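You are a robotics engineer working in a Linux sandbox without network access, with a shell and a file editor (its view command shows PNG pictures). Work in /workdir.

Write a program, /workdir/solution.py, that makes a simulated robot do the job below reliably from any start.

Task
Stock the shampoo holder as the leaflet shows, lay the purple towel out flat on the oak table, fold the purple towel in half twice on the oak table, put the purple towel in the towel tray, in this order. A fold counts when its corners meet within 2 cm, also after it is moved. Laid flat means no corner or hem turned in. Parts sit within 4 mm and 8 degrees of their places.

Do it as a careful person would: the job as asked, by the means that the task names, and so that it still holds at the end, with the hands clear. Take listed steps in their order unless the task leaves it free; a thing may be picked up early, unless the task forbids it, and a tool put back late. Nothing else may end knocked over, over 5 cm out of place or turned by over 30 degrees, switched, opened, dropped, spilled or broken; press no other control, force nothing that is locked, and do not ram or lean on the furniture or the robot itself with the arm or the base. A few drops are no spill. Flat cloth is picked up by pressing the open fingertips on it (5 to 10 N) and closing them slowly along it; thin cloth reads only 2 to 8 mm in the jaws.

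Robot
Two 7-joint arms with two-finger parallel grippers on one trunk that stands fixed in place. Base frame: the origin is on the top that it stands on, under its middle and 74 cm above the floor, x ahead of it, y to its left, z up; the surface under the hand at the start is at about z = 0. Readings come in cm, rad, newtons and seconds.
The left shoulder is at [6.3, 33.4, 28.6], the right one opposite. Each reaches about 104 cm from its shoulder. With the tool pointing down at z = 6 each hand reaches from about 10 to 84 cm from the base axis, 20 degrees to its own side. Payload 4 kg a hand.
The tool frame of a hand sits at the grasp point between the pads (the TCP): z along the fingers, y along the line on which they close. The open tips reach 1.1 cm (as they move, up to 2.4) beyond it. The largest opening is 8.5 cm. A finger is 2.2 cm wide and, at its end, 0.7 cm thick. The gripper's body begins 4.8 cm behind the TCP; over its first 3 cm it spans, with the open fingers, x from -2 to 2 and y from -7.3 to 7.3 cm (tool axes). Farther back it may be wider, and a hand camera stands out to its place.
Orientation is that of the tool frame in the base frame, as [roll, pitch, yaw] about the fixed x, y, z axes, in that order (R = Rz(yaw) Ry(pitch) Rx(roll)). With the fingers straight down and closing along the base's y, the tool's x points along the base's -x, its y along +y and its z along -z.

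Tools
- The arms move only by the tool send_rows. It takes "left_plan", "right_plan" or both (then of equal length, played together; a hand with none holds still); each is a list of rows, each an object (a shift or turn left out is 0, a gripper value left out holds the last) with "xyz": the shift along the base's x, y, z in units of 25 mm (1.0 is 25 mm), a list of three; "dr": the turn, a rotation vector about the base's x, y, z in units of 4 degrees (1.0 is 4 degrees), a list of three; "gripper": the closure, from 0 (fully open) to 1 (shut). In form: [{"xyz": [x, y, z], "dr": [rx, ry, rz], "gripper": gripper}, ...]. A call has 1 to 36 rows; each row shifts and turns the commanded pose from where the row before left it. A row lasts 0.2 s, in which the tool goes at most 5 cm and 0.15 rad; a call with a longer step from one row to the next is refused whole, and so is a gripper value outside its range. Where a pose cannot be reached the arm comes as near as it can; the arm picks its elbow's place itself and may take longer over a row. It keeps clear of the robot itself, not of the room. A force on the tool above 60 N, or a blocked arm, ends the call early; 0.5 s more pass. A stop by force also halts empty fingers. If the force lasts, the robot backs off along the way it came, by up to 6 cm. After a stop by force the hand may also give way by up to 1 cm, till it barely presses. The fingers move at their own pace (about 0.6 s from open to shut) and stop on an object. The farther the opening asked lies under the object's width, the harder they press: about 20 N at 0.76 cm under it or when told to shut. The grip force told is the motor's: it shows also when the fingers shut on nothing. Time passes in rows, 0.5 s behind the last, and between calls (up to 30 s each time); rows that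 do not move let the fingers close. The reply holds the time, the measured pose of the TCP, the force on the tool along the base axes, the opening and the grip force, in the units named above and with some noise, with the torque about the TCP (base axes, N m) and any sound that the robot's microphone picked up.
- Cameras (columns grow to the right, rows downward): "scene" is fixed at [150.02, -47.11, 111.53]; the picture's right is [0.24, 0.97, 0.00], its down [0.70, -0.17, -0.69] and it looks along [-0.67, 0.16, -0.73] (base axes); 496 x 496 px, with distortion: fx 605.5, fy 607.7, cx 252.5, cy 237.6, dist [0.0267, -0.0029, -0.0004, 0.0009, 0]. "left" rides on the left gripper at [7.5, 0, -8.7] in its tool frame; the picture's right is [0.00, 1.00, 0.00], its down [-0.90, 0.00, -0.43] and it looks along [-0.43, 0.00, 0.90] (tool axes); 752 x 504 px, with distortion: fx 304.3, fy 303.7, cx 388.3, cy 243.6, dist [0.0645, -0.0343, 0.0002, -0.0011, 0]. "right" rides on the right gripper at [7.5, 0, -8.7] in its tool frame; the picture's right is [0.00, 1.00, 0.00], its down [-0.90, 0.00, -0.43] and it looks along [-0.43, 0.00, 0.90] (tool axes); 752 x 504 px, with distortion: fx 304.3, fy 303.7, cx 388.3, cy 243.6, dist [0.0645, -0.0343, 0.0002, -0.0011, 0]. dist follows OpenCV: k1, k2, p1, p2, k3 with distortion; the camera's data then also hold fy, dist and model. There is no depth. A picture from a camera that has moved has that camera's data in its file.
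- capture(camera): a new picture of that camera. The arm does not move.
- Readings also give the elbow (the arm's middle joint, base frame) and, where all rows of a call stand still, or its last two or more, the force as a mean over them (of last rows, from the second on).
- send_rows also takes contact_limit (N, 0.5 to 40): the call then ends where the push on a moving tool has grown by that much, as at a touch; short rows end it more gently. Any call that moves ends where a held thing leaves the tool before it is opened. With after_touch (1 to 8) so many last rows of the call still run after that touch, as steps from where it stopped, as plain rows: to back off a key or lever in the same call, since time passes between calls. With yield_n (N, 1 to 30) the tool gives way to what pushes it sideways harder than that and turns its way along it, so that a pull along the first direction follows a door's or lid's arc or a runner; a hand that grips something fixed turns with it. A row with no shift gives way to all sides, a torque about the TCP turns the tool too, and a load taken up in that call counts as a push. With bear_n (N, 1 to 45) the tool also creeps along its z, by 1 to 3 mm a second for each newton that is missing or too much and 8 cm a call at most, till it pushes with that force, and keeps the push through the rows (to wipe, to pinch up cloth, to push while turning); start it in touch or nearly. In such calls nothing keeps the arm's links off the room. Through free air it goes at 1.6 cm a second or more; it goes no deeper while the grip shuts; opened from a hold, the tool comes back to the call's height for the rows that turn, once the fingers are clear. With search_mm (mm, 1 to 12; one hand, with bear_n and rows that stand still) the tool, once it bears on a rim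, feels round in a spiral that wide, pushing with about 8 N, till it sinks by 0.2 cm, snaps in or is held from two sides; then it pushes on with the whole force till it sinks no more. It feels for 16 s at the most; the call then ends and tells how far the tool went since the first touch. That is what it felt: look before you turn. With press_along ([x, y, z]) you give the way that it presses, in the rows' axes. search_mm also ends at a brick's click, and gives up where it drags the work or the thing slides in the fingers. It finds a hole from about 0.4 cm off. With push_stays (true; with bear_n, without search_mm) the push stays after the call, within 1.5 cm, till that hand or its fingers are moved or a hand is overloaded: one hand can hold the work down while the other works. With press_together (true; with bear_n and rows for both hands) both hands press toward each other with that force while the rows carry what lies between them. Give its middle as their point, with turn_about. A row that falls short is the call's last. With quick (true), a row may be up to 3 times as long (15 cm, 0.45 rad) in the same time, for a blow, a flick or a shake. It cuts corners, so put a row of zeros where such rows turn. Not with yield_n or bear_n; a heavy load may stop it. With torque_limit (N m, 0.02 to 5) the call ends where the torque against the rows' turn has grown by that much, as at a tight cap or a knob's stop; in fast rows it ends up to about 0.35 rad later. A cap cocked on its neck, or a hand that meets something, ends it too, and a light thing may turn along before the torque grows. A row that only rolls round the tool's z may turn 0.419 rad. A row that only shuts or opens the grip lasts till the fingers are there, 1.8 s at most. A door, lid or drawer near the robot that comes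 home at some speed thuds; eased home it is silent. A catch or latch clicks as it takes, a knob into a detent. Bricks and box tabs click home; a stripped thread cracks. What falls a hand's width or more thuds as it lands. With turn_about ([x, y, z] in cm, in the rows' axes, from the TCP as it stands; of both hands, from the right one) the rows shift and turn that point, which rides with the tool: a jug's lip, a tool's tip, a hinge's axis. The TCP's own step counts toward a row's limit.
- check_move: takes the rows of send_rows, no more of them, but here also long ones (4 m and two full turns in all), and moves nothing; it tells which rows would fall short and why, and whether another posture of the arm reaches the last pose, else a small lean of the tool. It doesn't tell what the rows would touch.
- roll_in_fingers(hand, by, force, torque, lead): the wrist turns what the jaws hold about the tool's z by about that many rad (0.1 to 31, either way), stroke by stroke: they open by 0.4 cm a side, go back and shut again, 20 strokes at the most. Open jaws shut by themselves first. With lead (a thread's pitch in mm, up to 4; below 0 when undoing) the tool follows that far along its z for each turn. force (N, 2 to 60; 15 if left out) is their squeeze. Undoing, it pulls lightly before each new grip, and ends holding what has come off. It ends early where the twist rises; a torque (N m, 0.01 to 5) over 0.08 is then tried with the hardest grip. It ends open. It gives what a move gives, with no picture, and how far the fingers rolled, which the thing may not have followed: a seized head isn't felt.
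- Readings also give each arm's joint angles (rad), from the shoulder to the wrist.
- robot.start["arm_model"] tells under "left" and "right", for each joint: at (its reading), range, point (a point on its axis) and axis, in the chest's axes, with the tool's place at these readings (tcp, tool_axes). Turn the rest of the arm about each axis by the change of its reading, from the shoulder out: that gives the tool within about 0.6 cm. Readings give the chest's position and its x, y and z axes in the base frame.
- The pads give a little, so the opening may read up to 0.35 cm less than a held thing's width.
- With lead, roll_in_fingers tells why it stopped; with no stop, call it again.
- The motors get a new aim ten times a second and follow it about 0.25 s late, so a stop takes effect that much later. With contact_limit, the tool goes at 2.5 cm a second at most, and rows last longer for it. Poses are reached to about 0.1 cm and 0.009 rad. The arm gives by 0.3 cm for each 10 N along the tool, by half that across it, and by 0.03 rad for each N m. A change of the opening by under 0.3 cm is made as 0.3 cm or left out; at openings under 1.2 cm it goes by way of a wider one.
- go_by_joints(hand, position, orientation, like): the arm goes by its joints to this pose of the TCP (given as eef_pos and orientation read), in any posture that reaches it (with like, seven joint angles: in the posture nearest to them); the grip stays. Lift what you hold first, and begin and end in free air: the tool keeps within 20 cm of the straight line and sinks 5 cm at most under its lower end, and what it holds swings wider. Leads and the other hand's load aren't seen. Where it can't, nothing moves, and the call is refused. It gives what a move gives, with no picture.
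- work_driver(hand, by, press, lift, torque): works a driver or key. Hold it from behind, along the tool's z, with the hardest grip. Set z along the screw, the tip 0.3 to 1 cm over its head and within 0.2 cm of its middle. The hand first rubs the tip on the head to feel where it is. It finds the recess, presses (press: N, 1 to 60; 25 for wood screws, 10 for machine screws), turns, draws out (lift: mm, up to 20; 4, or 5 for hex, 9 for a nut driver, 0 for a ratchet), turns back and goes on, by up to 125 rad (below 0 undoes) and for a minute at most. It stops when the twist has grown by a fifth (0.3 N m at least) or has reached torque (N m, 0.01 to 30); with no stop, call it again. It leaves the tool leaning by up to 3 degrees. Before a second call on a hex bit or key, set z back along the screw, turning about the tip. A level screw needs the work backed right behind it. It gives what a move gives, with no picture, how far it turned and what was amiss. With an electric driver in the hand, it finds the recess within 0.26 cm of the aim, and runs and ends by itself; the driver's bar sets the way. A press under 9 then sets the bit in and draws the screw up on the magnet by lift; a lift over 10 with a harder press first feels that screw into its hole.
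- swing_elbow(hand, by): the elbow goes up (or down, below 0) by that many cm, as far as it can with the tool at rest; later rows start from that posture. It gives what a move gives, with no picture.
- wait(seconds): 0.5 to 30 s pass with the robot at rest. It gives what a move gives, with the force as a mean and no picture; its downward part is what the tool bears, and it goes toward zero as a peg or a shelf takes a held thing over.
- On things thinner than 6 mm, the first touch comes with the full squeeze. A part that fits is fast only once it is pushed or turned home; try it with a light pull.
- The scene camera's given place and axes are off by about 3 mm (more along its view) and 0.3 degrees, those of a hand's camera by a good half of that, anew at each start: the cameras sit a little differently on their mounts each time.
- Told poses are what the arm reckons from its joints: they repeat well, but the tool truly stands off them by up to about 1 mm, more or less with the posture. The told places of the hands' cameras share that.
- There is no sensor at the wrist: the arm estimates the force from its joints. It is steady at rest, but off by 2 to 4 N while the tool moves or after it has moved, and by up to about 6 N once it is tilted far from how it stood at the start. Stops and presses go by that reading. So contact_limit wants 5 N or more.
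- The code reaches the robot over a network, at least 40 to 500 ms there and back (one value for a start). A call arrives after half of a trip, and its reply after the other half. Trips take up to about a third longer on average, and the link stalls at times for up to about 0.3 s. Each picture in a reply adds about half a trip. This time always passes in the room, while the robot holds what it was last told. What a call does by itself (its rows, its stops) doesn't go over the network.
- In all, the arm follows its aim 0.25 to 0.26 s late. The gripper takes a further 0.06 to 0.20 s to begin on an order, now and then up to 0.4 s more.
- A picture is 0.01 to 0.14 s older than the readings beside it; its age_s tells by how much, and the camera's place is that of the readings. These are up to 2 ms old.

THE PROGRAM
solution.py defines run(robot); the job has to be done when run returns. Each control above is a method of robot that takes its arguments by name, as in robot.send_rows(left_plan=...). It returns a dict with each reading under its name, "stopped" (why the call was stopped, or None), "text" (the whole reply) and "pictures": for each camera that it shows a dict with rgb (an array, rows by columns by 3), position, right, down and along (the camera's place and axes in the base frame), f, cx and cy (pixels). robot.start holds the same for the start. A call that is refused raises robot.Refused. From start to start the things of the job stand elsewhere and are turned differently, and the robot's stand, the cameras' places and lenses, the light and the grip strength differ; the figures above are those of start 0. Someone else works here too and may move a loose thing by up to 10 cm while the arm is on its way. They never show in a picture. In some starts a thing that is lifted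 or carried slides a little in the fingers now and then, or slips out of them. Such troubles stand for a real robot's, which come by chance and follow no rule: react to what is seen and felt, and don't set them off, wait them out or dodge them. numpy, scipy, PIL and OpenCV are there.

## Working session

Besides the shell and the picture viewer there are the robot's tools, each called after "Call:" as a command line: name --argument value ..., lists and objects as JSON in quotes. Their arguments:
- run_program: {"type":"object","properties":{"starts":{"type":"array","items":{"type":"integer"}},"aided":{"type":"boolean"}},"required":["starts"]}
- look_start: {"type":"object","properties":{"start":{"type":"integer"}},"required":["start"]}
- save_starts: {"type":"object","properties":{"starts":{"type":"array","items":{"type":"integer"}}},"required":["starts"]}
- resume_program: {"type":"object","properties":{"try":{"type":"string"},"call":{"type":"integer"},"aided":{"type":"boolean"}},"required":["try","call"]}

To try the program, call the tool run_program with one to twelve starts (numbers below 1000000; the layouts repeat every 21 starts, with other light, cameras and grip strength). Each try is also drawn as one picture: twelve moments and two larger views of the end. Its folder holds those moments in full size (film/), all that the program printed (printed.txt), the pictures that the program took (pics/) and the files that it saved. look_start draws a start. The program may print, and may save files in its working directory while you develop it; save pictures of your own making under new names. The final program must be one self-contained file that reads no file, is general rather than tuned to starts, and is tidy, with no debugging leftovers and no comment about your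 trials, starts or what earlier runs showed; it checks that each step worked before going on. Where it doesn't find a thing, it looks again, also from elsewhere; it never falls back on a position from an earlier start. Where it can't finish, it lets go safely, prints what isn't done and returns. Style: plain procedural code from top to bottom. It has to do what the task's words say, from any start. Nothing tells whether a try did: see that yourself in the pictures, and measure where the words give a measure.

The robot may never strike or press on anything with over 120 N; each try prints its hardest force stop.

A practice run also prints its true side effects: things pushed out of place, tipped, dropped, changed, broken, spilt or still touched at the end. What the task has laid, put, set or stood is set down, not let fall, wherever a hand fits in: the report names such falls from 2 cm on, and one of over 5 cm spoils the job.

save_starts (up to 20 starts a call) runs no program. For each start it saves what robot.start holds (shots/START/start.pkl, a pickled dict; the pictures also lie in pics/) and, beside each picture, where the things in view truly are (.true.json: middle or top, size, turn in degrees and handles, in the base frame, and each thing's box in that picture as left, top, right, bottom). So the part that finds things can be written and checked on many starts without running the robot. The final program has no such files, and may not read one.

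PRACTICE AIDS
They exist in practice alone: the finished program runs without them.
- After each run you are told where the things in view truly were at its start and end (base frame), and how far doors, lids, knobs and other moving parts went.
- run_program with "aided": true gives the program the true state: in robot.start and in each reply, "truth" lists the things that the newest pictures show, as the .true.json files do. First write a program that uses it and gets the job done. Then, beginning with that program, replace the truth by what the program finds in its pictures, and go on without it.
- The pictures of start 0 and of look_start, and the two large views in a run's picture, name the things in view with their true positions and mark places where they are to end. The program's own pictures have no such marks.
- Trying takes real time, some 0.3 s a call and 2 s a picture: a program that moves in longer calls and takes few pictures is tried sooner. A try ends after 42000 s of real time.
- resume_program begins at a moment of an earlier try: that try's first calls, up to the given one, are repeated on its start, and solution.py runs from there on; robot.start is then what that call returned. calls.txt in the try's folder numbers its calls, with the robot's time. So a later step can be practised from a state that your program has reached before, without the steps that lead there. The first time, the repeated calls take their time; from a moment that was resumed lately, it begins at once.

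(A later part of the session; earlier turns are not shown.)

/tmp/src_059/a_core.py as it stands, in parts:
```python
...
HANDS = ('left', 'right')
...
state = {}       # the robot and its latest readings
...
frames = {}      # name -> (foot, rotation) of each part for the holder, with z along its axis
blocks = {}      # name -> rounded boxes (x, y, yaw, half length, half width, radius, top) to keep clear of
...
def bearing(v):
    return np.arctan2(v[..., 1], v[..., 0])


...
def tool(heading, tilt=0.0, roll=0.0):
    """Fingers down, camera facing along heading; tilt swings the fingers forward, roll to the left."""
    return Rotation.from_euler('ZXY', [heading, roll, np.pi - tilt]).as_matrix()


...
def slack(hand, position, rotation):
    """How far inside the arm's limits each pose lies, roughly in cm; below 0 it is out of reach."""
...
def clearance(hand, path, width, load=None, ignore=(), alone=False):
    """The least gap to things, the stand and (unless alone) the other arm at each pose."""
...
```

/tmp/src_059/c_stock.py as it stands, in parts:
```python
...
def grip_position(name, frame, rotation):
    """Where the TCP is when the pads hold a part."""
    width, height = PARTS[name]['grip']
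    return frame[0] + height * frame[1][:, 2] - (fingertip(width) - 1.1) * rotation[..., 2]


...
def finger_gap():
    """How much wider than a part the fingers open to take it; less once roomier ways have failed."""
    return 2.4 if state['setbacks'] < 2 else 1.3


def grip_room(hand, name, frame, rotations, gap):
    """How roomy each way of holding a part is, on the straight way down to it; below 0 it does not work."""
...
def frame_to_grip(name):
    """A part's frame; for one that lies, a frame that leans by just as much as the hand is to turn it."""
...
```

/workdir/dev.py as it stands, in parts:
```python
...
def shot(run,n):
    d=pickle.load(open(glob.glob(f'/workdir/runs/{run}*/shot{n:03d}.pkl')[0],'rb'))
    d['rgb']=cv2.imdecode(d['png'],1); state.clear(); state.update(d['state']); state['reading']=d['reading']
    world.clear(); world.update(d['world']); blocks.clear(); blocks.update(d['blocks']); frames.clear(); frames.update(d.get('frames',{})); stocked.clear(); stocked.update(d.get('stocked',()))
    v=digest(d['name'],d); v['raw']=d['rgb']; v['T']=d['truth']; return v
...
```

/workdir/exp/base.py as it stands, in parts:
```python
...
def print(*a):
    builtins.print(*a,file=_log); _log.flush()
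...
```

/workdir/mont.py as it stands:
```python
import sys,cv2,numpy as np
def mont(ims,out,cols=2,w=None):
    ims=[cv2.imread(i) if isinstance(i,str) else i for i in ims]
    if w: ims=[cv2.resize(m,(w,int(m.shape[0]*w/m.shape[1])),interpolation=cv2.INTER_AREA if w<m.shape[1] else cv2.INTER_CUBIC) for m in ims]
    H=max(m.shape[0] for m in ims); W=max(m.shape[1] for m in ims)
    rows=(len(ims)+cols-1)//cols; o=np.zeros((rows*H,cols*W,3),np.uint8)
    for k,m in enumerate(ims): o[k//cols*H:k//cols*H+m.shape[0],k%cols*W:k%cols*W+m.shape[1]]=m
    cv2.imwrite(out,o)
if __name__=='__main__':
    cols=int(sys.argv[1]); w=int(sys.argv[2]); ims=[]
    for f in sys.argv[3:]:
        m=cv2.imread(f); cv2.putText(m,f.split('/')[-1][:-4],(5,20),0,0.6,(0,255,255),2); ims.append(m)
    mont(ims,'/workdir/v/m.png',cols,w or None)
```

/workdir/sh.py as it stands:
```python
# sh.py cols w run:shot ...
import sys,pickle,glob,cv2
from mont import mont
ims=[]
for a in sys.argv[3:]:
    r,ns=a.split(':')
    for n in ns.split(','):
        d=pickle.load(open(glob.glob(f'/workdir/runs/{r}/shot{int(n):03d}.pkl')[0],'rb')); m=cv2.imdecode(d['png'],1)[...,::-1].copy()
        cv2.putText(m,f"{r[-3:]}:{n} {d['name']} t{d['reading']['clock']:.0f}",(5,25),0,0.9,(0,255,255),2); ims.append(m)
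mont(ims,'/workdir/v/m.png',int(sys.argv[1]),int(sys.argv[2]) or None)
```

```bash
cd /workdir; grep -v "shot\|elbow" runs/059_start194/log.txt | cut -c1-260 | sed -n 28,110p
```

```text
[130] plan rinse bottle right 13.0 [54.9, -43.3, 0.8] [-0.0, -0.0, -1.0] [0.0, -0.0, -1.0]
[132] pre [0.06, -0.04, 0.0] 0.76 [[48.6, -19.8, 5.8], ('tilt', 0), ('foot_top_z', [0.0, 11.5])]
[138] grip 3.67 ([-0.01, 0.06, 2.22], [[48.5, -19.8, 5.8], ('tilt', 0), ('foot_top_z', [0.0, 11.5])])
[146] slide [0.02, 0.02, -0.02] [-1.81, -1.83]
[146] hover ([-0.07, 0.07, 2.15], [[54.8, -43.2, 10.8], ('tilt', 0), ('foot_top_z', [5.0, 16.6])]) [0.02, 0.0, 2.42] [54.9, -43.28, 0.8] [54.78, -43.15]
[151]    > 78 stopped in row 15 (right hand): the force on the tool changed by as much as was asked; the commanded pose now lies on the row's line, as far along as the tool got
[151] down [54.92, -43.33, 0.76] [-1.0, -1.0, 1.0] ([-0.13, 0.04, 2.18], [[54.8, -43.2, 6.6], ('tilt', 0), ('foot_top_z', [0.8, 12.3])])
[154] left [[54.8, -43.2, 6.6], ('tilt', 0), ('foot_top_z', [0.8, 12.3])] [54.78, -43.15]
[154] plan tonic bottle right 13.0 [58.6, -47.9, 0.8] [-0.0, -0.0, -1.0] [0.0, -0.0, -1.0]
[156] holder [52.17, -45.53, -0.89] 0.73 [52.0, -45.4, 1.5] -51.0
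[156] check rinse bottle 0.07 1.0
[156] check shampoo bottle 0.23 0.96
[159] nadir [67.3, -37.53, 0.0] 1.0 [[67.2, -37.4, 5.8], ('tilt', 0), ('foot_top_z', [0.0, 11.5])]
[159] plan tonic bottle right 13.0 [58.7, -47.9, 0.8] [-0.0, -0.0, -1.0] [0.0, -0.0, -1.0]
[163] pre [-0.07, 0.1, 0.0] 0.55 [[67.2, -37.4, 5.8], ('tilt', 0), ('foot_top_z', [0.0, 11.5])]
[170] grip 3.67 ([-0.14, 0.02, 2.23], [[67.4, -37.5, 5.8], ('tilt', 0), ('foot_top_z', [0.0, 11.5])])
[176] slide [0.01, 0.04, 0.01] [-1.59, -1.6]
[176] hover ([-0.23, 0.06, 2.19], [[58.6, -47.7, 10.8], ('tilt', 0), ('foot_top_z', [5.0, 16.5])]) [-0.04, 0.01, 2.43] [58.67, -47.89, 0.8] [58.51, -47.75]
[181]    > 97 stopped in row 16 (right hand): the force on the tool changed by as much as was asked; the commanded pose now lies on the row's line, as far along as the tool got
[181] down [58.77, -47.89, 0.81] [-1.2, -1.4, -0.1] ([-0.15, 0.0, 2.24], [[58.7, -47.8, 6.6], ('tilt', 0), ('foot_top_z', [0.8, 12.3])])
[184] left [[58.7, -47.8, 6.6], ('tilt', 0), ('foot_top_z', [0.8, 12.3])] [58.51, -47.75]
[184] plan mask tub right 10.5 [47.5, -44.3, 0.8] [0.07, -0.13, -0.99] [0.11, 0.11, -0.99]
[186] holder [52.1, -45.51, -0.89] 0.72 [52.0, -45.4, 1.5] -51.0
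[186] check rinse bottle 0.1 1.0
[186] check shampoo bottle 0.17 0.9
[186] check tonic bottle 0.18 0.94
[189] nadir [72.45, -47.79, 0.0] 0.92 [[72.4, -47.6, 2.1], ('tilt', 0), ('foot_top_z', [0.0, 4.2])]
[189] plan mask tub right 10.5 [47.4, -44.3, 0.8] [0.07, -0.13, -0.99] [0.11, 0.11, -0.99]
[197] pre [0.06, 0.07, 0.0] 0.67 [[72.4, -47.6, 2.1], ('tilt', 0), ('foot_top_z', [0.0, 4.2])]
[202] grip 4.84 ([0.35, 0.0, 1.93], [[72.4, -47.6, 2.1], ('tilt', 0), ('foot_top_z', [0.0, 4.2])])
[214]    > 116 stopped in row 10 (right hand): the held thing left the tool; the commanded pose is now the measured one
[214] TROUBLE the right hand did not arrive [[43.0, -54.6, 2.4], ('tilt', 88), ('foot_top_z', [-0.8, 5.7])]
[230] search mask tub 0.94 [41.5, -54.6, 4.4] [44.87, -54.4, 2.28] [-0.96, -0.2, 0.2] centre [43.0, -54.8, 2.7] [[43.0, -54.6, 2.4], ('tilt', 88), ('foot_top_z', [-0.8, 5.7])]
[230] no plan mask tub
[236] holder [52.04, -45.5, -0.89] 0.71 [52.0, -45.4, 1.5] -51.0
[236] check rinse bottle 0.14 1.0
[236] check shampoo bottle 0.1 0.88
[236] check tonic bottle 0.4 0.97
[236] no plan mask tub
[236] TROUBLE there is no room to take the mask tub [[43.0, -54.6, 2.4], ('tilt', 88), ('foot_top_z', [-0.8, 5.7])]
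[251] search mask tub 0.96 [41.5, -54.6, 4.3] [44.79, -54.4, 2.29] [-0.95, -0.21, 0.24] centre [42.9, -54.8, 2.8] [[43.0, -54.6, 2.4], ('tilt', 88), ('foot_top_z', [-0.8, 5.7])]
[251] no plan mask tub
[258] holder [52.13, -45.5, -0.89] 0.73 [52.0, -45.4, 1.5] -51.0
[258] check rinse bottle 0.07 1.0
[258] check shampoo bottle 0.21 0.89
[258] check tonic bottle 0.16 0.95
[258] no plan mask tub
[258] TROUBLE there is no room to take the mask tub [[43.0, -54.6, 2.4], ('tilt', 88), ('foot_top_z', [-0.8, 5.7])]
[274] search mask tub 0.96 [41.6, -54.8, 4.6] [44.98, -54.31, 2.21] [-0.97, -0.21, 0.14] centre [43.1, -54.7, 2.5] [[43.0, -54.6, 2.4], ('tilt', 88), ('foot_top_z', [-0.8, 5.7])]
[274] no plan mask tub
[281] holder [52.13, -45.47, -0.89] 0.72 [52.0, -45.4, 1.5] -51.0
[281] check rinse bottle 0.07 1.0
[281] check shampoo bottle 0.21 0.88
[281] check tonic bottle 0.24 0.95
[281] no plan mask tub
[281] TROUBLE there is no room to take the mask tub [[43.0, -54.6, 2.4], ('tilt', 88), ('foot_top_z', [-0.8, 5.7])]
[297] search mask tub 0.93 [41.3, -54.7, 4.8] [45.18, -54.3, 2.35] [-0.98, -0.19, 0.02] centre [43.3, -54.7, 2.4] [[43.0, -54.6, 2.4], ('tilt', 88), ('foot_top_z', [-0.8, 5.7])]
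[297] no plan mask tub
[303] holder [52.15, -45.5, -0.89] 0.72 [52.0, -45.4, 1.5] -51.0
[303] check rinse bottle 0.09 1.0
[303] check shampoo bottle 0.2 0.89
[303] check tonic bottle 0.16 0.92
[303] no plan mask tub
[303] TROUBLE there is no room to take the mask tub [[43.0, -54.6, 2.4], ('tilt', 88), ('foot_top_z', [-0.8, 5.7])]
[317] search mask tub 0.9 [41.6, -55.0, 4.7] [45.07, -54.35, 2.24] [-0.98, -0.2, 0.09] centre [43.2, -54.7, 2.4] [[43.0, -54.6, 2.4], ('tilt', 88), ('foot_top_z', [-0.8, 5.7])]
[317] no plan mask tub
[324] holder [52.1, -45.55, -0.89] 0.71 [52.0, -45.4, 1.5] -51.0
[324] check rinse bottle 0.02 1.0
[324] check shampoo bottle 0.49 0.94
[324] check tonic bottle 0.15 0.94
[324] no plan mask tub
[324] TROUBLE there is no room to take the mask tub [[43.0, -54.6, 2.4], ('tilt', 88), ('foot_top_z', [-0.8, 5.7])]
[338] search mask tub 0.84 [41.5, -54.5, 4.5] [45.19, -54.33, 2.33] [-0.98, -0.18, 0.01] centre [43.3, -54.7, 2.3] [[43.0, -54.6, 2.4], ('tilt', 88), ('foot_top_z', [-0.8, 5.7])]
[338] no plan mask tub
[344] holder [52.15, -45.51, -0.89] 0.73 [52.0, -45.4, 1.5] -51.0
[344] check rinse bottle 0.07 1.0
[344] check shampoo bottle 0.2 0.89
[344] check tonic bottle 0.16 0.96
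[344] no plan mask tub
[344] TROUBLE there is no room to take the mask tub [[43.0, -54.6, 2.4], ('tilt', 88), ('foot_top_z', [-0.8, 5.7])]
[362] search mask tub 0.89 [41.5, -54.6, 4.6] [44.81, -54.38, 2.24] [-0.95, -0.19, 0.25] centre [43.0, -54.8, 2.7] [[43.0, -54.6, 2.4], ('tilt', 88), ('foot_top_z', [-0.8, 5.7])]
[362] no plan mask tub
[369] holder [52.13, -45.51, -0.89] 0.71 [52.0, -45.4, 1.5] -51.0
```

```bash
cd /workdir && cat src/c_stock.py
```

```text
# ---------------------------------------------------------------- stocking the holder

def fit_holder(view, place):
    """The holder's place in a view, and the contrast, up to 1, along the worse pair of its edges."""
    view, corners = without(view, ['leaflet', 'holder'] + list(PARTS)), at_height(rectangle(HOLDER), PLATE)
    place = fit_place([view], 'dark', place, corners, 1.5, 0.18)[0]
    points, tangents, _ = polygon_outline(corners, 0.4)(None)
    outward = at_height(-normal(tangents), 0.0)
    (inner, seen), (outer, also) = [sample(view, 'dark', placed(place, points + step * outward)) for step in (-0.3, 0.3)]
    weights = abs(tangents[:, :2]).T * seen * also
    return place, (weights @ (inner - outer) / (weights.sum(1) + 1)).min()


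def locate_holder(hand):
    """Notes exactly where the holder stands, and returns a view from straight above it."""
    for least in (0.58, 0.3, 0.3, 0.3, 0.3):
        before = world['holder']
        view = look_down(hand, before, 29)
        place, quality = fit_holder(view, before)
        log('holder', r1(place, 2), r1(quality, 2), TRUTH['shampoo holder']['centre'], TRUTH['shampoo holder']['yaw'])
        if quality < least:
            views = [look_down(hand, before[:2] + 12 * direction(angle), 38) for angle in np.arange(3) * 2.1 + random.random()]
            nearby = length(GRID - before[:2]) < 25
            place = find_rectangle(from_above(views, 'dark', PLATE)[1] * nearby, from_above(views, 'oak')[1] * nearby, HOLDER, 2.0)[0]
            place[2] = before[2] + wrap(2 * (place[2] - before[2])) / 2
        note('holder', place)
        if quality >= least and length(place[:2] - before[:2]) < 2:
            return view
    raise Trouble('the holder was not found')


def calibrate(hand):
    """Looks at the holder from four sides, to learn how the camera sits and which way round the holder is."""
    locate_holder(hand)
    views, rows, seen = [], [np.eye(5)[2:] * 0.1], [np.zeros(3)]
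    outline = polygon_outline(at_height(rectangle(HOLDER), PLATE), 0.4)
    for turn, tilt in ((0.9, -0.05), (2.4, -0.45), (3.9, -0.05), (5.4, -0.45)):
        headings = bearing(world['holder'][:2] - SHOULDER[hand][:2]) + turn + np.arange(-0.45, 0.5, 0.15)
        view = look_down(hand, world['holder'], 29, headings=headings, tilts=(tilt, -0.25, -0.5 - tilt))
        place, quality = fit_holder(view, world['holder'])
        if quality > 0.3 and length(place[:2] - world['holder'][:2]) < 1:
            frame = at_height(place, 0.0), turned(place[2] * UP)
            view = without(view, ['leaflet'] + list(PARTS))
            seen.append(fit_outline([without(view, ['holder'])], 'dark', frame, outline, np.eye(6)[:3], 0.3, 0.18)[0][0])
            rows.append(np.c_[np.eye(3)[:, :2], -view['axes'].T])
            views.append((view, place))
    if len(views) < 3:
        raise Trouble('the holder was not seen well')
    solution = np.linalg.lstsq(np.vstack(rows), np.concatenate(seen), rcond=None)[0]
    log('calib', hand, r1(solution, 2), r1(np.std(np.vstack(rows) @ solution - np.concatenate(seen)), 3))
    state['mount', hand] = solution[2:]
    label = np.array([(x, y, PLATE) for x in np.linspace(-1.4, 1.4, 20) for y in (-6.55, -6.35, -6.15)])
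    light = [sum(np.prod(sample(view, 'light', placed(place + (0, 0, flip), label)), 0).mean() for view, place in views)
             for flip in (0, np.pi)]
    log('label', r1(light, 2))
    note('holder', (*solution[:2], world['holder'][2] + np.pi * np.argmax(light)))


def in_seat(name, frame):
    return frame[1][2, 2] > 0.995 and length(frame[0] - at_height(seat(name), PLATE)) < 0.5


def fit_loose_part(views, name, place):
    """The frame of a part near a place that may stand, lean or lie, and how well it fits."""
    part, views = PARTS[name], [without(view, ['leaflet']) for view in views]

    def agreement(points):
        values, seen = np.moveaxis([sample(view, part['colour'], points) for view in views], 1, 0)
        return (values * seen).sum(0) / np.maximum(seen.sum(0), 2)

    points = np.concatenate([at_height(GRID[length(GRID - place) < 12], height) for height in np.arange(0.5, 11)])
    votes = agreement(points)
    centre, fits = points[votes >= 0.85 * votes.max()].mean(0), []
    for azimuth, lean in [(0, 0)] + [(azimuth, lean) for lean in (0.5, 1.1, 1.6, 2.2, 2.9) for azimuth in HEADINGS[::2]]:
        rotation = turned(azimuth * UP) @ turned((0, lean, 0))
        start = centre - np.mean(part['coloured']) * rotation[:, 2], rotation
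        freedoms = np.vstack([np.eye(6)[:3], np.c_[np.zeros((2, 3)), rotation.T[:2]]])
        (origin, rotation), quality = fit_part(views, name, start, freedoms, 2.0)
        lowest = min(origin[2] + end * rotation[2, 2] - radius * length(rotation[:2, 2]) for radius, *ends in part['sections'] for end in ends)
        afloat = max(-lowest, lowest - (3.0 if within(world['holder'], HOLDER, origin) > -4 else 0.8), 0)
        colour = agreement(origin + np.outer(part['coloured'], rotation[:, 2])).mean()
        fits.append((quality + 0.5 * colour - 0.2 * afloat + 0.15 * (rotation[2, 2] > 0.99), origin, rotation))
    score, origin, rotation = max(fits, key=lambda fit: fit[0])
    log('search', name, r1(score, 2), r1(centre), r1(origin, 2), r1(rotation[:, 2], 2), 'centre', r1(origin + rotation[:, 2] * part['sections'][-1][2] / 2), tr(name))
    if rotation[2, 2] < 0.99:
        return (origin, rotation), score
    gaps = {thing: length(origin[:2] - seat(thing)) for thing in PARTS}
    levels = [0.0] if within(world['holder'], HOLDER, origin) < -1 else [PARTS[thing]['ring'][1] for thing in PARTS if gaps[thing] < 6]
    levels = [PLATE] if gaps[name] < 0.7 else levels + [PLATE] * (min(gaps.values()) < 1.2 or not levels)
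    return fit_part(views, name, upright(origin, min(levels, key=lambda level: abs(level - origin[2]))), SLIDE, 0.6)[0], score


def search_part(name):
    """Finds a part that has been moved or has fallen: first near to where it was, then on the whole table."""
    for wide in (False, True, True):
        views = tour(0.15) if wide else [look_down(hand_near(frames[name][0]), frames[name][0], 36)]
        place, score = spot_part(views, name)
        if score > 0.12:
            hand = hand_near(place)
            views = [look_down(hand, place + 11 * direction(angle), 28) for angle in np.arange(4) * np.pi / 2 + random.random()]
            frame, score = fit_loose_part(views, name, place)
            if score > 0.7:
                note_part(name, frame)
                (stocked.add if in_seat(name, frame) else stocked.discard)(name)
                lost.discard(name)
                return
    raise Trouble(f'the {name} was not found')


def locate_part(hand, name):
    """Notes exactly where an upright part is."""
    for _ in range(3):
        origin = frames[name][0]
        view = look_down(hand, origin, origin[2] + PARTS[name]['sections'][-1][2] + 17)
        frame, quality = fit_crown(view, name, fit_part([view], name, frames[name], SLIDE)[0])
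        log('nadir', r1(frame[0], 2), r1(quality, 2), tr(name))
        if quality < 0.55:
            break
        note_part(name, frame)
        if length(frame[0] - origin) < 1.5:
            return
    if state['setbacks'] < 2:
        raise Trouble(f'the {name} was not seen where it was')


def grip_position(name, frame, rotation):
    """Where the TCP is when the pads hold a part."""
    width, height = PARTS[name]['grip']
    return frame[0] + height * frame[1][:, 2] - (fingertip(width) - 1.1) * rotation[..., 2]


def rise_to_clear(name):
    """How far above its grip the hand must be for the fingertips to clear a part."""
    return max(PARTS[name]['sections'][-1][2] - PARTS[name]['grip'][1], 2.0) + 3.0


def finger_gap():
    """How much wider than a part the fingers open to take it; less once roomier ways have failed."""
    return 2.4 if state['setbacks'] < 2 else 1.3


def grip_room(hand, name, frame, rotations, gap):
    """How roomy each way of holding a part is, on the straight way down to it; below 0 it does not work."""
    positions = np.array([grip_position(name, frame, rotations) + rise * UP for rise in range(0, 11, 2)])
    path = positions, np.broadcast_to(rotations, (6, *rotations.shape))
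    free = clearance(hand, path, PARTS[name]['grip'][0] + gap, ignore=[name, 'towel'], alone=True).min(0)
    reach, least = slack(hand, *path).min(0), 0.1 - 0.2 * min(state['setbacks'], 4)
    return np.minimum(free - least, 3.0) + np.minimum(reach, 4.0) / 2 - 20 * (np.maximum(least - free, 0) + np.maximum(-reach, 0))


def lies(name):
    return frames[name][1][2, 2] < np.cos(0.9)


def frame_to_grip(name):
    """A part's frame; for one that lies, a frame that leans by just as much as the hand is to turn it."""
    (origin, rotation), height = frames[name], PARTS[name]['grip'][1]
    if not lies(name):
        return frames[name]
    lean = min(np.arccos(max(rotation[2, 2], -1)) - PARTS[name]['settles'], 1.55)
    pads = np.maximum(origin + height * rotation[:, 2], (-np.inf, -np.inf, 1.9))
    rotation = turned(bearing(rotation[:, 2]) * UP) @ turned((0, lean, 0))
    return pads - height * rotation[:, 2], rotation


def plan_part(name, hands):
    """How to stand a part in its seat, or else on a bare place: (hand, rotation to take, target, rotation to put), or None."""
    frame = frame_to_grip(name)
    axis = frame[1][:, 2]
    lean, tilts = np.arccos(np.clip(axis[2], -1, 1)), np.arange(-1.5, 1.51 if lies(name) else 0.8, 0.15)
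    takes = puts = np.array([[tool(heading, tilt) for heading in HEADINGS] for tilt in tilts])
    if lean > 0:
        takes = np.array([[tool(bearing(axis), tilt - lean), tool(bearing(axis) + np.pi, tilt + lean)] for tilt in tilts])
    take_room = {hand: grip_room(hand, name, frame, takes, finger_gap()) for hand in hands}
    for target in ([] if lies(name) else [at_height(seat(name), PLATE)]) + free_spots(name, frame[0]):
        plans = []
        for hand in hands:
            for k in np.flatnonzero(take_room[hand].max(1) > 0):
                put_room = grip_room(hand, name, upright(target, target[2]), puts[k], 1.6)
                score = take_room[hand][k].max() + put_room.max() - 3 * abs(tilts[k]) + 3 * (('mount', hand) in state)
                if put_room.max() > 0:
                    plans.append((score + random.normal(0, min(state['setbacks'], 2)), hand,
                                  takes[k, take_room[hand][k].argmax()], target, puts[k, put_room.argmax()]))
        if plans:
            best = max(plans, key=lambda plan: plan[0])
            log('plan', name, best[1], r1(best[0]), r1(target), r1(best[2][:, 2], 2), r1(best[4][:, 2], 2))
            return best[1:]
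    log('no plan', name)
    return None


def free_spots(name, near):
    """Some bare places on the table with room for a part and the hand, the nearest first."""
    cells = at_height(GRID[::8, ::8].reshape(-1, 2), 0.0)
    boxes = stand_boxes() + [box for thing in blocks if thing != name for box in blocks[thing]]
    free = (within(world['table'], TABLE, cells) > 9) & (box_distance(cells, boxes) > 8) & (within(world['tray'], TRAY, cells) < 0)
    return sorted(cells[free], key=lambda cell: length(cell[:2] - near[:2]))[:40:4]


def view_in_hand(hand):
    """A view of the hand's camera, in the tool frame."""
    view, (position, rotation) = look(hand), pose(hand)
    return dict(view, position=(view['position'] - position) @ rotation, axes=view['axes'] @ rotation)


def follow_slide(name, held, before, after):
    """The frame of a held part after it may have slid, from matching its looks in two views."""
    origin, rotation = held
    rays = np.stack(np.meshgrid(np.arange(-0.3, 0.3, 0.01), np.arange(-0.3, 0.6, 0.01), 1.0), -1).reshape(-1, 3) @ before['axes']
    depths = np.arange(6.0, 22.0, 0.1)
    inside = in_sections((before['position'] - origin + depths[:, None, None] * rays) @ rotation, PARTS[name]['sections'], 0.15)
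    skin = (before['position'] + depths[inside.argmax(0), None] * rays)[inside.any(0)]
    skin = skin[sample(before, 'edge', skin)[1] > 0]
    pads = origin + PARTS[name]['grip'][1] * rotation[:, 2]

    def moved(points, change):
        return pads + (change[0], 0, change[1]) + (points - pads) @ turned((0, change[2] / 4, 0)).T

    def pattern(view, points):
        values = np.array([sample(view, layer, points)[0] for layer in ('edges', 'colour')])
        return unit(values - values.mean(1, keepdims=True))

    def mismatch(change):
        return 0.05 * length(change) - (wanted * pattern(after, moved(skin, change))).sum()

    change = np.zeros(3)
    for blur in (6.0, 3.0, 1.5):
        for view in (before, after):
            view['edges'] = cv2.GaussianBlur(np.sqrt(view['edge']), (0, 0), blur)
            view['colour'] = cv2.GaussianBlur(view[PARTS[name]['colour']], (0, 0), blur)
        wanted, simplex = pattern(before, skin), change + np.eye(4)[:, 1:] * blur / 8
        change = optimize.minimize(mismatch, change, method='Nelder-Mead',
                                   options=dict(initial_simplex=simplex, xatol=0.02, fatol=0.001)).x
    log('slide', r1(change, 2), r1([mismatch(np.zeros(3)), mismatch(change)], 2))
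    if length(change) < 0.35 or mismatch(np.zeros(3)) - mismatch(change) < 0.4:
        return held
    return moved(origin, change), turned((0, change[2] / 4, 0)) @ rotation


def pick_part(hand, name, frame, rotation):
    """Grips a part and lifts it a little; returns its frame in the tool frame and a view of it there."""
    width = PARTS[name]['grip'][0]
    position = grip_position(name, frame, rotation)
    travel(hand, (position + rise_to_clear(name) * UP, rotation), width + finger_gap())
    seen, quality = fit_part([look(hand)], name, frames[name], SLIDE, 1.0)
    log('pre', r1(seen[0] - frames[name][0], 2), r1(quality, 2), tr(name))
    if quality < 0.3 or length(seen[0] - frames[name][0]) > 0.7:
        raise Trouble(f'the {name} is no longer where it was')
    if not move({hand: [(position, rotation)]}, 0.5, contact_limit=8):
        raise Trouble(f'the fingers met something on the way down to the {name}')
    set_opening([hand], width - 0.9)
    log('grip', opening(hand), rel(hand, name))
    if abs(opening(hand) - width + 0.1) > 0.45:
        raise Trouble(f'the {name} is not in the fingers')
    position, rotation = pose(hand)
    held = (frame[0] - position) @ rotation, rotation.T @ frame[1]
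    held[0][1] = -PARTS[name]['grip'][1] * held[1][1, 2]
    view = view_in_hand(hand)
    if not move({hand: [(position + 4 * UP, rotation)]}, 1.5):
        raise Trouble(f'the {name} slipped')
    return held, view


def standing(held, foot, rotation):
    """The pose, near to a rotation, in which a held part stands upright on a point."""
    axis = rotation @ held[1][:, 2]
    rotation = turned(np.cross(axis, UP)) @ rotation
    return foot - rotation @ held[0], rotation


def part_load(name, held):
    return np.array([(*(held[0] + height * held[1][:, 2]), 0, radius) for radius, bottom, top in PARTS[name]['sections']
                     for height in np.arange(bottom + radius / 2, top + radius / 2, 1.5)])


def bring_part(hand, name, held, view, target, rotation):
    """Carries a held part over a point and lowers it till it touches; returns its frame in the hand."""
    load = part_load(name, held)
    low, high = (standing(held, at_height(target, height), rotation) for height in (5.0, 14.0))
    try:
        travel(hand, low, load=load, ignore=[name], step=2.5)
    except Trouble:
        if not holds(hand, name):
            raise
        travel(hand, high, load=load, ignore=[name], step=2.5)
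        move({hand: [low]}, 1.5)
    held = follow_slide(name, held, view, view_in_hand(hand))
    log('hover', rel(hand, name), r1(held[0] + held[1][:, 2] * PARTS[name]['sections'][-1][2] / 2, 2), r1(target, 2), true_seat(name))
    if holds(hand, name) and move({hand: [standing(held, at_height(target, 4.0), rotation)]}, 1.0):
        move({hand: [standing(held, target - 0.7 * UP, rotation)]}, 0.25, contact_limit=6)
    if not holds(hand, name):
        raise Trouble(f'the {name} slipped')
    return held


def holds(hand, name):
    return abs(opening(hand) - PARTS[name]['grip'][0] + 0.1) < 0.5


def release_part(hand, name):
    set_opening([hand], PARTS[name]['grip'][0] + 1.6)
    position, rotation = pose(hand)
    move({hand: [(position + rise_to_clear(name) * UP, rotation)]}, 2.0)


def plan_shift(name):
    """How to lay a lying part on a bare place with its top toward the arm: (hand, frame and rotation to take, pose to put)."""
    (origin, rotation), height = frame_to_grip(name), PARTS[name]['grip'][1]
    tilts, best = np.arange(-1.05, 1.1, 0.15), (0.0,)
    takes = np.array([tool(bearing(rotation[:, 2]) + flip, tilt) for flip in (0, np.pi) for tilt in tilts])
    for hand, slide in itertools.product(HANDS, np.arange(0, height - 2, 2.0)):
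        frame = origin - slide * rotation[:, 2], rotation
        take_room = grip_room(hand, name, frame, takes, finger_gap()) - abs(np.tile(tilts, 2))
        take = takes[take_room.argmax()]
        for spot in free_spots(name, SHOULDER[hand] + (50, 0, 0))[:5] if take_room.max() > -1 else []:
            for astray in np.arange(-2, 4) * np.pi / 3:
                spin = turned((bearing(SHOULDER[hand] - spot) + astray - bearing(rotation[:, 2])) * UP)
                laid = spot + 1.9 * UP - height * spin @ rotation[:, 2], spin @ rotation
                put_room = grip_room(hand, name, laid, spin @ take, 1.6)
                score = 10 + take_room.max() + min(put_room, 3) - 2 * abs(astray) - 0.3 * slide
                if put_room > 0 and score > best[0]:
                    best = score, hand, frame, take, (grip_position(name, laid, spin @ take), spin @ take)
    if len(best) == 1:
        raise Trouble(f'there is no room to take the {name}')
    return best[1:]


def shift_part(name):
    """Moves a part that cannot be stood up where it lies."""
    hand, frame, take, (position, rotation) = plan_shift(name)
    log('shift', hand, r1(position), r1(take[:, 2], 2), r1(rotation[:, 2], 2))
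    park(other(hand))
    held = pick_part(hand, name, frame, take)[0]
    travel(hand, (position + 6 * UP, rotation), load=part_load(name, held), ignore=[name], step=2.5)
    move({hand: [(position - 0.5 * UP, rotation)]}, 0.4, contact_limit=6)
    release_part(hand, name)
    note_part(name, (position + rotation @ held[0], rotation @ held[1]))
    lost.add(name)


def stock_part(hand, name):
    """Takes a part to its seat; one that lies or is awkward to hold is stood on a bare place instead."""
    if frames[name][1][2, 2] == 1:
        locate_part(hand, name)
    plan = plan_part(name, [hand])
    if plan is None and lies(name):
        return shift_part(name)
    if plan is None:
        raise Trouble(f'there is no room to take the {name}')
    _, take, target, put = plan
    held, view = pick_part(hand, name, frame_to_grip(name), take)
    now = bring_part(hand, name, held, view, target, put)

    def sunk():
        return (pose(hand)[0] + pose(hand)[1] @ now[0])[2] < (PLATE + PARTS[name]['ring'][1]) / 2

    log('down', r1(pose(hand)[0] + pose(hand)[1] @ now[0], 2), r1(force(hand)), rel(hand, name))
    if target[2] > 0 and not sunk():
        call('send_rows', **{hand + '_plan': [{}] * 3}, bear_n=8, search_mm=7, press_along=[0, 0, -1])
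        log('SEARCH', r1(pose(hand)[0] + pose(hand)[1] @ now[0], 2), r1(force(hand)), rel(hand, name))
        if not sunk():
            move({hand: [(pose(hand)[0] + 3 * UP, pose(hand)[1])]}, 1.0)
            target = max(free_spots(name, target), key=lambda spot: grip_room(hand, name, upright(spot), put, 1.6))
            bring_part(hand, name, held, view, target, put)
    release_part(hand, name)
    if lies(name):
        lost.add(name)
    note_part(name, upright(target, target[2]))
    log('left', tr(name), true_seat(name))
    if target[2] > 0:
        stocked.add(name)
        state['setbacks'] = 0


def let_go_of_part(name):
    """After a mishap: sets down what a hand may still hold, and counts the part as lost."""
    for hand in [hand for hand in HANDS if opening(hand) < OPEN - 0.5]:
        position, rotation = pose(hand)
        if holds(hand, name):
            with suppress(Trouble):
                spot = at_height(free_spots(name, position)[0], 14.0)
                travel(hand, (spot, rotation), load=np.array([(0, 0, 2, drop, 3.0) for drop in (0, 4)]), ignore=[name], step=2.5)
            move({hand: [(at_height(pose(hand)[0], 2.0), pose(hand)[1])]}, 0.5, contact_limit=6)
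        frames[name] = upright(pose(hand)[0])
        if pose(hand)[0][2] < 24:
            release_part(hand, name)
    blocks.pop(name, None)
    lost.add(name)


def check_holder(hand):
    """Notes where the holder stands now, and counts as lost each part that no longer sits in its seat."""
    park(other(hand))
    if ('mount', hand) not in state:
        calibrate(hand)
    view = locate_holder(hand)
    for name in stocked:
        frame, quality = fit_crown(view, name, frames[name])
        log('check', name, r1(length(frame[0] - frames[name][0]), 2), r1(quality, 2))
        if quality < 0.35 or not in_seat(name, frame):
            lost.add(name)


def stock_holder():
    """Seats the parts in the leaflet's order, checking all that are seated each time."""
    hand = min(HANDS, key=lambda hand: length(world['holder'][:2] - SHOULDER[hand][:2]))
    for _ in range(30):
        name = None
        try:
            searched = set(lost)
            for part in searched:
                search_part(part)
            missing = [part for part in PARTS if part not in stocked]
            plan = plan_part(missing[0], HANDS) if missing else None
            hand = plan[0] if plan else hand
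            check_holder(hand)
            lost.difference_update(searched)
            if not lost and not missing:
                return
            if not lost:
                name = missing[0]
                stock_part(hand, name)
        except Trouble as trouble:
            log('TROUBLE', trouble, name and tr(name))
            state['setbacks'] += 1
            if name:
                let_go_of_part(name)
            draw_back()
    raise Trouble('a part would not go into its seat')
```

```bash
cd /workdir && grep -n "shot" runs/059_start194/log.txt | awk -F'[][]' '$2>=214 && $2<=237' ; sed -n 1,60p src/b_see.py
```

```text
98:[220]    shot 36 right call 121
99:[222]    shot 37 right call 123
100:[224]    shot 38 right call 125
101:[228]    shot 39 right call 127
102:[230]    shot 40 right call 129
105:[236]    shot 41 right call 131


# ---------------------------------------------------------------- the things of the job

TABLE, TRAY, LEAFLET, HOLDER = (119.0, 73.5), (20.0, 29.0), (42.0, 19.3), (17.4, 13.8)
LEAFLET_TOP = (-4.3, 26.5)
PLATE = 0.8

# In the leaflet's order. Sections are (radius, bottom, top), and the crown is the one best seen from above.
# A grip is (width, height) and a ring (outer radius, top); a part settles upright from the given lean.
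# Seats are in the holder's frame, which has its label at -y.
BOTTLE = dict(sections=[(1.85, 0.2, 8.1), (1.37, 8.1, 11.2)], coloured=(2.5, 5.0, 8.0), crown=('pale', 1),
              grip=(3.75, 6.8), ring=(2.4, 3.0), settles=0.05)
PARTS = {
    'shampoo bottle': dict(BOTTLE, colour='teal', seat=(-5.92, 3.58)),
    'rinse bottle': dict(BOTTLE, colour='pink', seat=(0.0, 3.58)),
    'tonic bottle': dict(BOTTLE, colour='green', seat=(5.92, 3.58)),
    'mask tub': dict(sections=[(2.3, 0.1, 3.1), (2.47, 3.1, 3.9)], coloured=(4.0,), crown=('yellow', 1),
                     grip=(4.9, 3.1), ring=(2.9, 2.2), settles=0.4, colour='yellow', seat=(-3.9, -2.88)),
    'scalp brush': dict(sections=[(2.55, 0.74, 1.34), (1.45, 1.34, 4.44)], coloured=(2.0, 4.0), crown=('orange', 0),
                        grip=(3.0, 3.7), ring=(3.05, 2.2), settles=0.5, colour='orange', seat=(3.9, -2.88)),
}
# Range of hue in degrees and least saturation, in the plane of log(red / green) and log(blue / green).
COLOURS = {'teal': (150, 215, 0.35), 'pink': (-8, 36, 0.25), 'green': (-140, -102, 0.5),
           'yellow': (-101, -80, 0.45), 'orange': (-80, -30, 0.68), 'purple': (31, 90, 0.15)}
SURVEY = [(0.8, 44, 44, -0.55), (0.2, 50, 44, -0.55), (-0.45, 50, 44, -0.55), (-0.45, 46, 38, 0.0), (0.3, 46, 38, 0.0)]
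SLIDE = np.eye(6)[:2]
CELL = 0.5
GRID = np.stack(np.meshgrid(np.arange(-50, 110, CELL), np.arange(-100, 100, CELL)), -1)


# ---------------------------------------------------------------- pictures

def ramp(value, middle, width):
    return np.clip(0.5 + (value - middle) / width, 0, 1).astype(np.float32)


def project(view, points):
    """Pixel places of points; those behind the camera or far outside its field land off the picture."""
    x, y, z = np.moveaxis((points - view['position']) @ view['axes'].T, -1, 0)
    x, y = x / np.maximum(z, 1e-3), y / np.maximum(z, 1e-3)
    far = (x * x + y * y > 2.4) | (z < 1)
    x, y = np.where(far, 0, x), np.where(far, 0, y)
    k1, k2, p1, p2, k3 = view['dist']
    r = x * x + y * y
    gain = 1 + r * (k1 + r * (k2 + r * k3))
    column = view['f'] * (x * gain + 2 * p1 * x * y + p2 * (r + 2 * x * x)) + view['cx']
    row = view['fy'] * (y * gain + p1 * (r + 2 * y * y) + 2 * p2 * x * y) + view['cy']
    return np.where(far[..., None], -50.0, np.stack([column, row], -1))


def sample(view, layer, points):
    """A layer's values where the points show in the view, and whether they show there."""
    pixels = np.moveaxis(project(view, points)[..., ::-1], -1, 0)
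    return [ndimage.map_coordinates(view[name], pixels, order=order) for name, order in ((layer, 1), ('usable', 0))]


def blank_out(view, points):
    """Marks the convex outline of some points as unusable."""
    local = (points - view['position']) @ view['axes'].T
```

```bash
cd /workdir && python3 sh.py 2 0 059_start194:36,38,39,41; cat > t_194.py <<'EOF'
from dev import *
f=lambda x:' '.join(f'{a:5.1f}' for a in np.ravel(x))
v=shot('059_start194',41); name='mask tub'
print(world, blocks['leaflet'], blocks['holder'], frames[name])
for sb in (1,2,4):
    state['setbacks']=sb
    frame=frame_to_grip(name); axis=frame[1][:,2]
    tilts=np.arange(-1.05,1.1,0.15)
    for flip in (0,np.pi):
        takes=np.array([tool(bearing(axis)+flip,t) for t in tilts])
        P=grip_position(name,frame,takes)
        for hand in HANDS[1:]:
            print(sb,flip,hand,'room',f(grip_room(hand,name,frame,takes,finger_gap())))
            print('        slack',f(slack(hand,P,takes))); print('        clear',f(clearance(hand,(P,takes),4.9+finger_gap(),ignore=[name,'towel'],alone=True)))
EOF
python3 t_194.py
```

```text
{'table': array([ 29.37559446, -22.13114323,   2.35684764]), 'tray': array([15.81341478, 16.56674659,  2.36155514]), 'leaflet': array([ 25.99874338, -55.10005495,  -0.76513662]), 'holder': array([ 52.10170257, -45.50581471,  -0.89206058]), 'towel': array([ 36.98032761, -19.86639595,   1.15838586])} [(np.float64(27.26280325166841), np.float64(-53.78370482722817), np.float64(-0.7651366176659673), 21.0, np.float64(7.825), 0, np.float64(3.3125)), (np.float64(26.65891163528376), np.float64(-54.41257757372411), np.float64(-0.7651366176659673), 21.0, np.float64(6.953125), 0, np.float64(6.625)), (np.float64(26.055020018899114), np.float64(-55.04145032022004), np.float64(-0.7651366176659673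), 21.0, np.float64(6.081250000000001), 0, np.float64(9.9375)), (np.float64(25.451128402514467), np.float64(-55.67032306671597), np.float64(-0.7651366176659673), 21.0, np.float64(5.2093750000000005), 0, np.float64(13.25)), (np.float64(24.847236786129816), np.float64(-56.2991958132119), np.float64(-0.7651366176659673), 21.0, np.float64(4.3375), 0, np.float64(16.5625)), (np.float64(24.24334516974517), np.float64(-56.92806855970783), np.float64(-0.7651366176659673), 21.0, np.float64(3.465625), 0, np.float64(19.875)), (np.float64(23.63945355336052), np.float64(-57.55694130620377), np.float64(-0.7651366176659673), 21.0, np.float64(2.593750000000001), 0, np.float64(23.1875)), (np.float64(23.035561936975874), np.float64(-58.1858140526997), np.float64(-0.7651366176659673), 21.0, np.float64(1.7218750000000007), 0, np.float64(26.5)), (np.float64(25.99874338081309), np.float64(-55.10005494892575), np.float64(-0.7651366176659673), 21.0, 9.65, 0, 2.0)] [(np.float64(52.10170256875888), np.float64(-45.50581470622146), np.float64(-0.8920605763676527), 8.7, 6.9, 0, 0.8), (np.float64(51.17162450548305), np.float64(-38.65032385609168), 0, 0, 0, 2.4, 3.0), (np.float64(54.88825660218656), np.float64(-43.258256782877105), 0, 0, 0, 2.4, 3.0), (np.float64(58.604888698890065), np.float64(-47.86618970966253), 0, 0, 0, 2.4, 3.0), (np.float64(47.411548513643055), np.float64(-44.27827450758006), 0, 0, 0, 2.9, 2.2), (np.float64(52.30846242484024), np.float64(-50.349537485439235), 0, 0, 0, 3.05, 2.2)] (array([ 44.87358707, -54.39566706,   2.27635143]), array([[-0.14356957,  0.24379433, -0.95914134],
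       [-0.26098741, -0.94419943, -0.20093036],
       [-0.95460638,  0.22147633,  0.19918556]]))
1 0 right room -271.2 -270.3 -250.6 -116.5 -41.3 -36.1 -27.3 -16.9 -16.4 -16.5 -16.8 -17.4 -18.1 -19.0 -59.0
        slack  -0.5  -2.7  -5.9  -1.6   2.6   0.1   2.3   7.3  12.9  18.7  18.3  14.9  11.6   8.5   3.3
        clear  -7.8  -7.5  -6.3  -4.1  -2.1  -1.8  -1.5  -1.0  -1.0  -1.0  -1.0  -1.0  -1.1  -1.1  -2.8
1 3.141592653589793 right room -52.6 -20.5 -19.6 -18.6 -17.7 -16.8 -16.4 -38.6 -67.0 -91.9 -122.0 -146.0 -135.9 -166.9 -167.5
        slack   1.3   1.1   1.1   1.5   2.2   3.4   5.5   7.3   2.3   0.1   2.6   5.5   4.3   4.0   4.7
        clear  -2.5  -1.1  -1.1  -1.0  -1.0  -1.0  -1.0  -2.0  -3.3  -4.5  -6.0  -7.1  -6.7  -8.1  -8.2
2 0 right room -267.0 -266.1 -246.4 -112.3 -37.1 -28.7 -20.5 -17.9 -16.2 -14.3 -12.4 -10.6 -11.0 -12.5 -54.8
        slack  -0.5  -2.7  -5.9  -1.6   2.6   0.1   2.3   7.3  12.9  18.7  18.3  14.9  11.6   8.5   3.3
        clear  -7.8  -7.5  -6.3  -4.1  -2.1  -1.7  -1.3  -1.2  -1.2  -1.1  -1.0  -0.9  -0.9  -1.0  -2.8
2 3.141592653589793 right room -48.4 -14.0 -12.5 -11.8 -13.3 -14.6 -16.2 -34.4 -62.8 -87.7 -117.8 -141.8 -131.7 -162.7 -163.3
        slack   1.3   1.1   1.1   1.5   2.2   3.4   5.5   7.3   2.3   0.1   2.6   5.5   4.3   4.0   4.7
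        clear  -2.5  -1.0  -0.9  -0.9  -1.0  -1.1  -1.2  -2.0  -3.3  -4.5  -6.0  -7.1  -6.7  -8.1  -8.2
4 0 right room -258.6 -257.7 -238.0 -103.9 -28.7 -20.3 -12.1  -9.5  -7.8  -5.9  -4.0  -2.2  -2.6  -4.1 -46.4
        slack  -0.5  -2.7  -5.9  -1.6   2.6   0.1   2.3   7.3  12.9  18.7  18.3  14.9  11.6   8.5   3.3
        clear  -7.8  -7.5  -6.3  -4.1  -2.1  -1.7  -1.3  -1.2  -1.2  -1.1  -1.0  -0.9  -0.9  -1.0  -2.8
4 3.141592653589793 right room -40.0  -5.6  -4.1  -3.4  -4.9  -6.2  -7.8 -26.0 -54.4 -79.3 -109.4 -133.4 -123.3 -154.3 -154.9
        slack   1.3   1.1   1.1   1.5   2.2   3.4   5.5   7.3   2.3   0.1   2.6   5.5   4.3   4.0   4.7
        clear  -2.5  -1.0  -0.9  -0.9  -1.0  -1.1  -1.2  -2.0  -3.3  -4.5  -6.0  -7.1  -6.7  -8.1  -8.2
```

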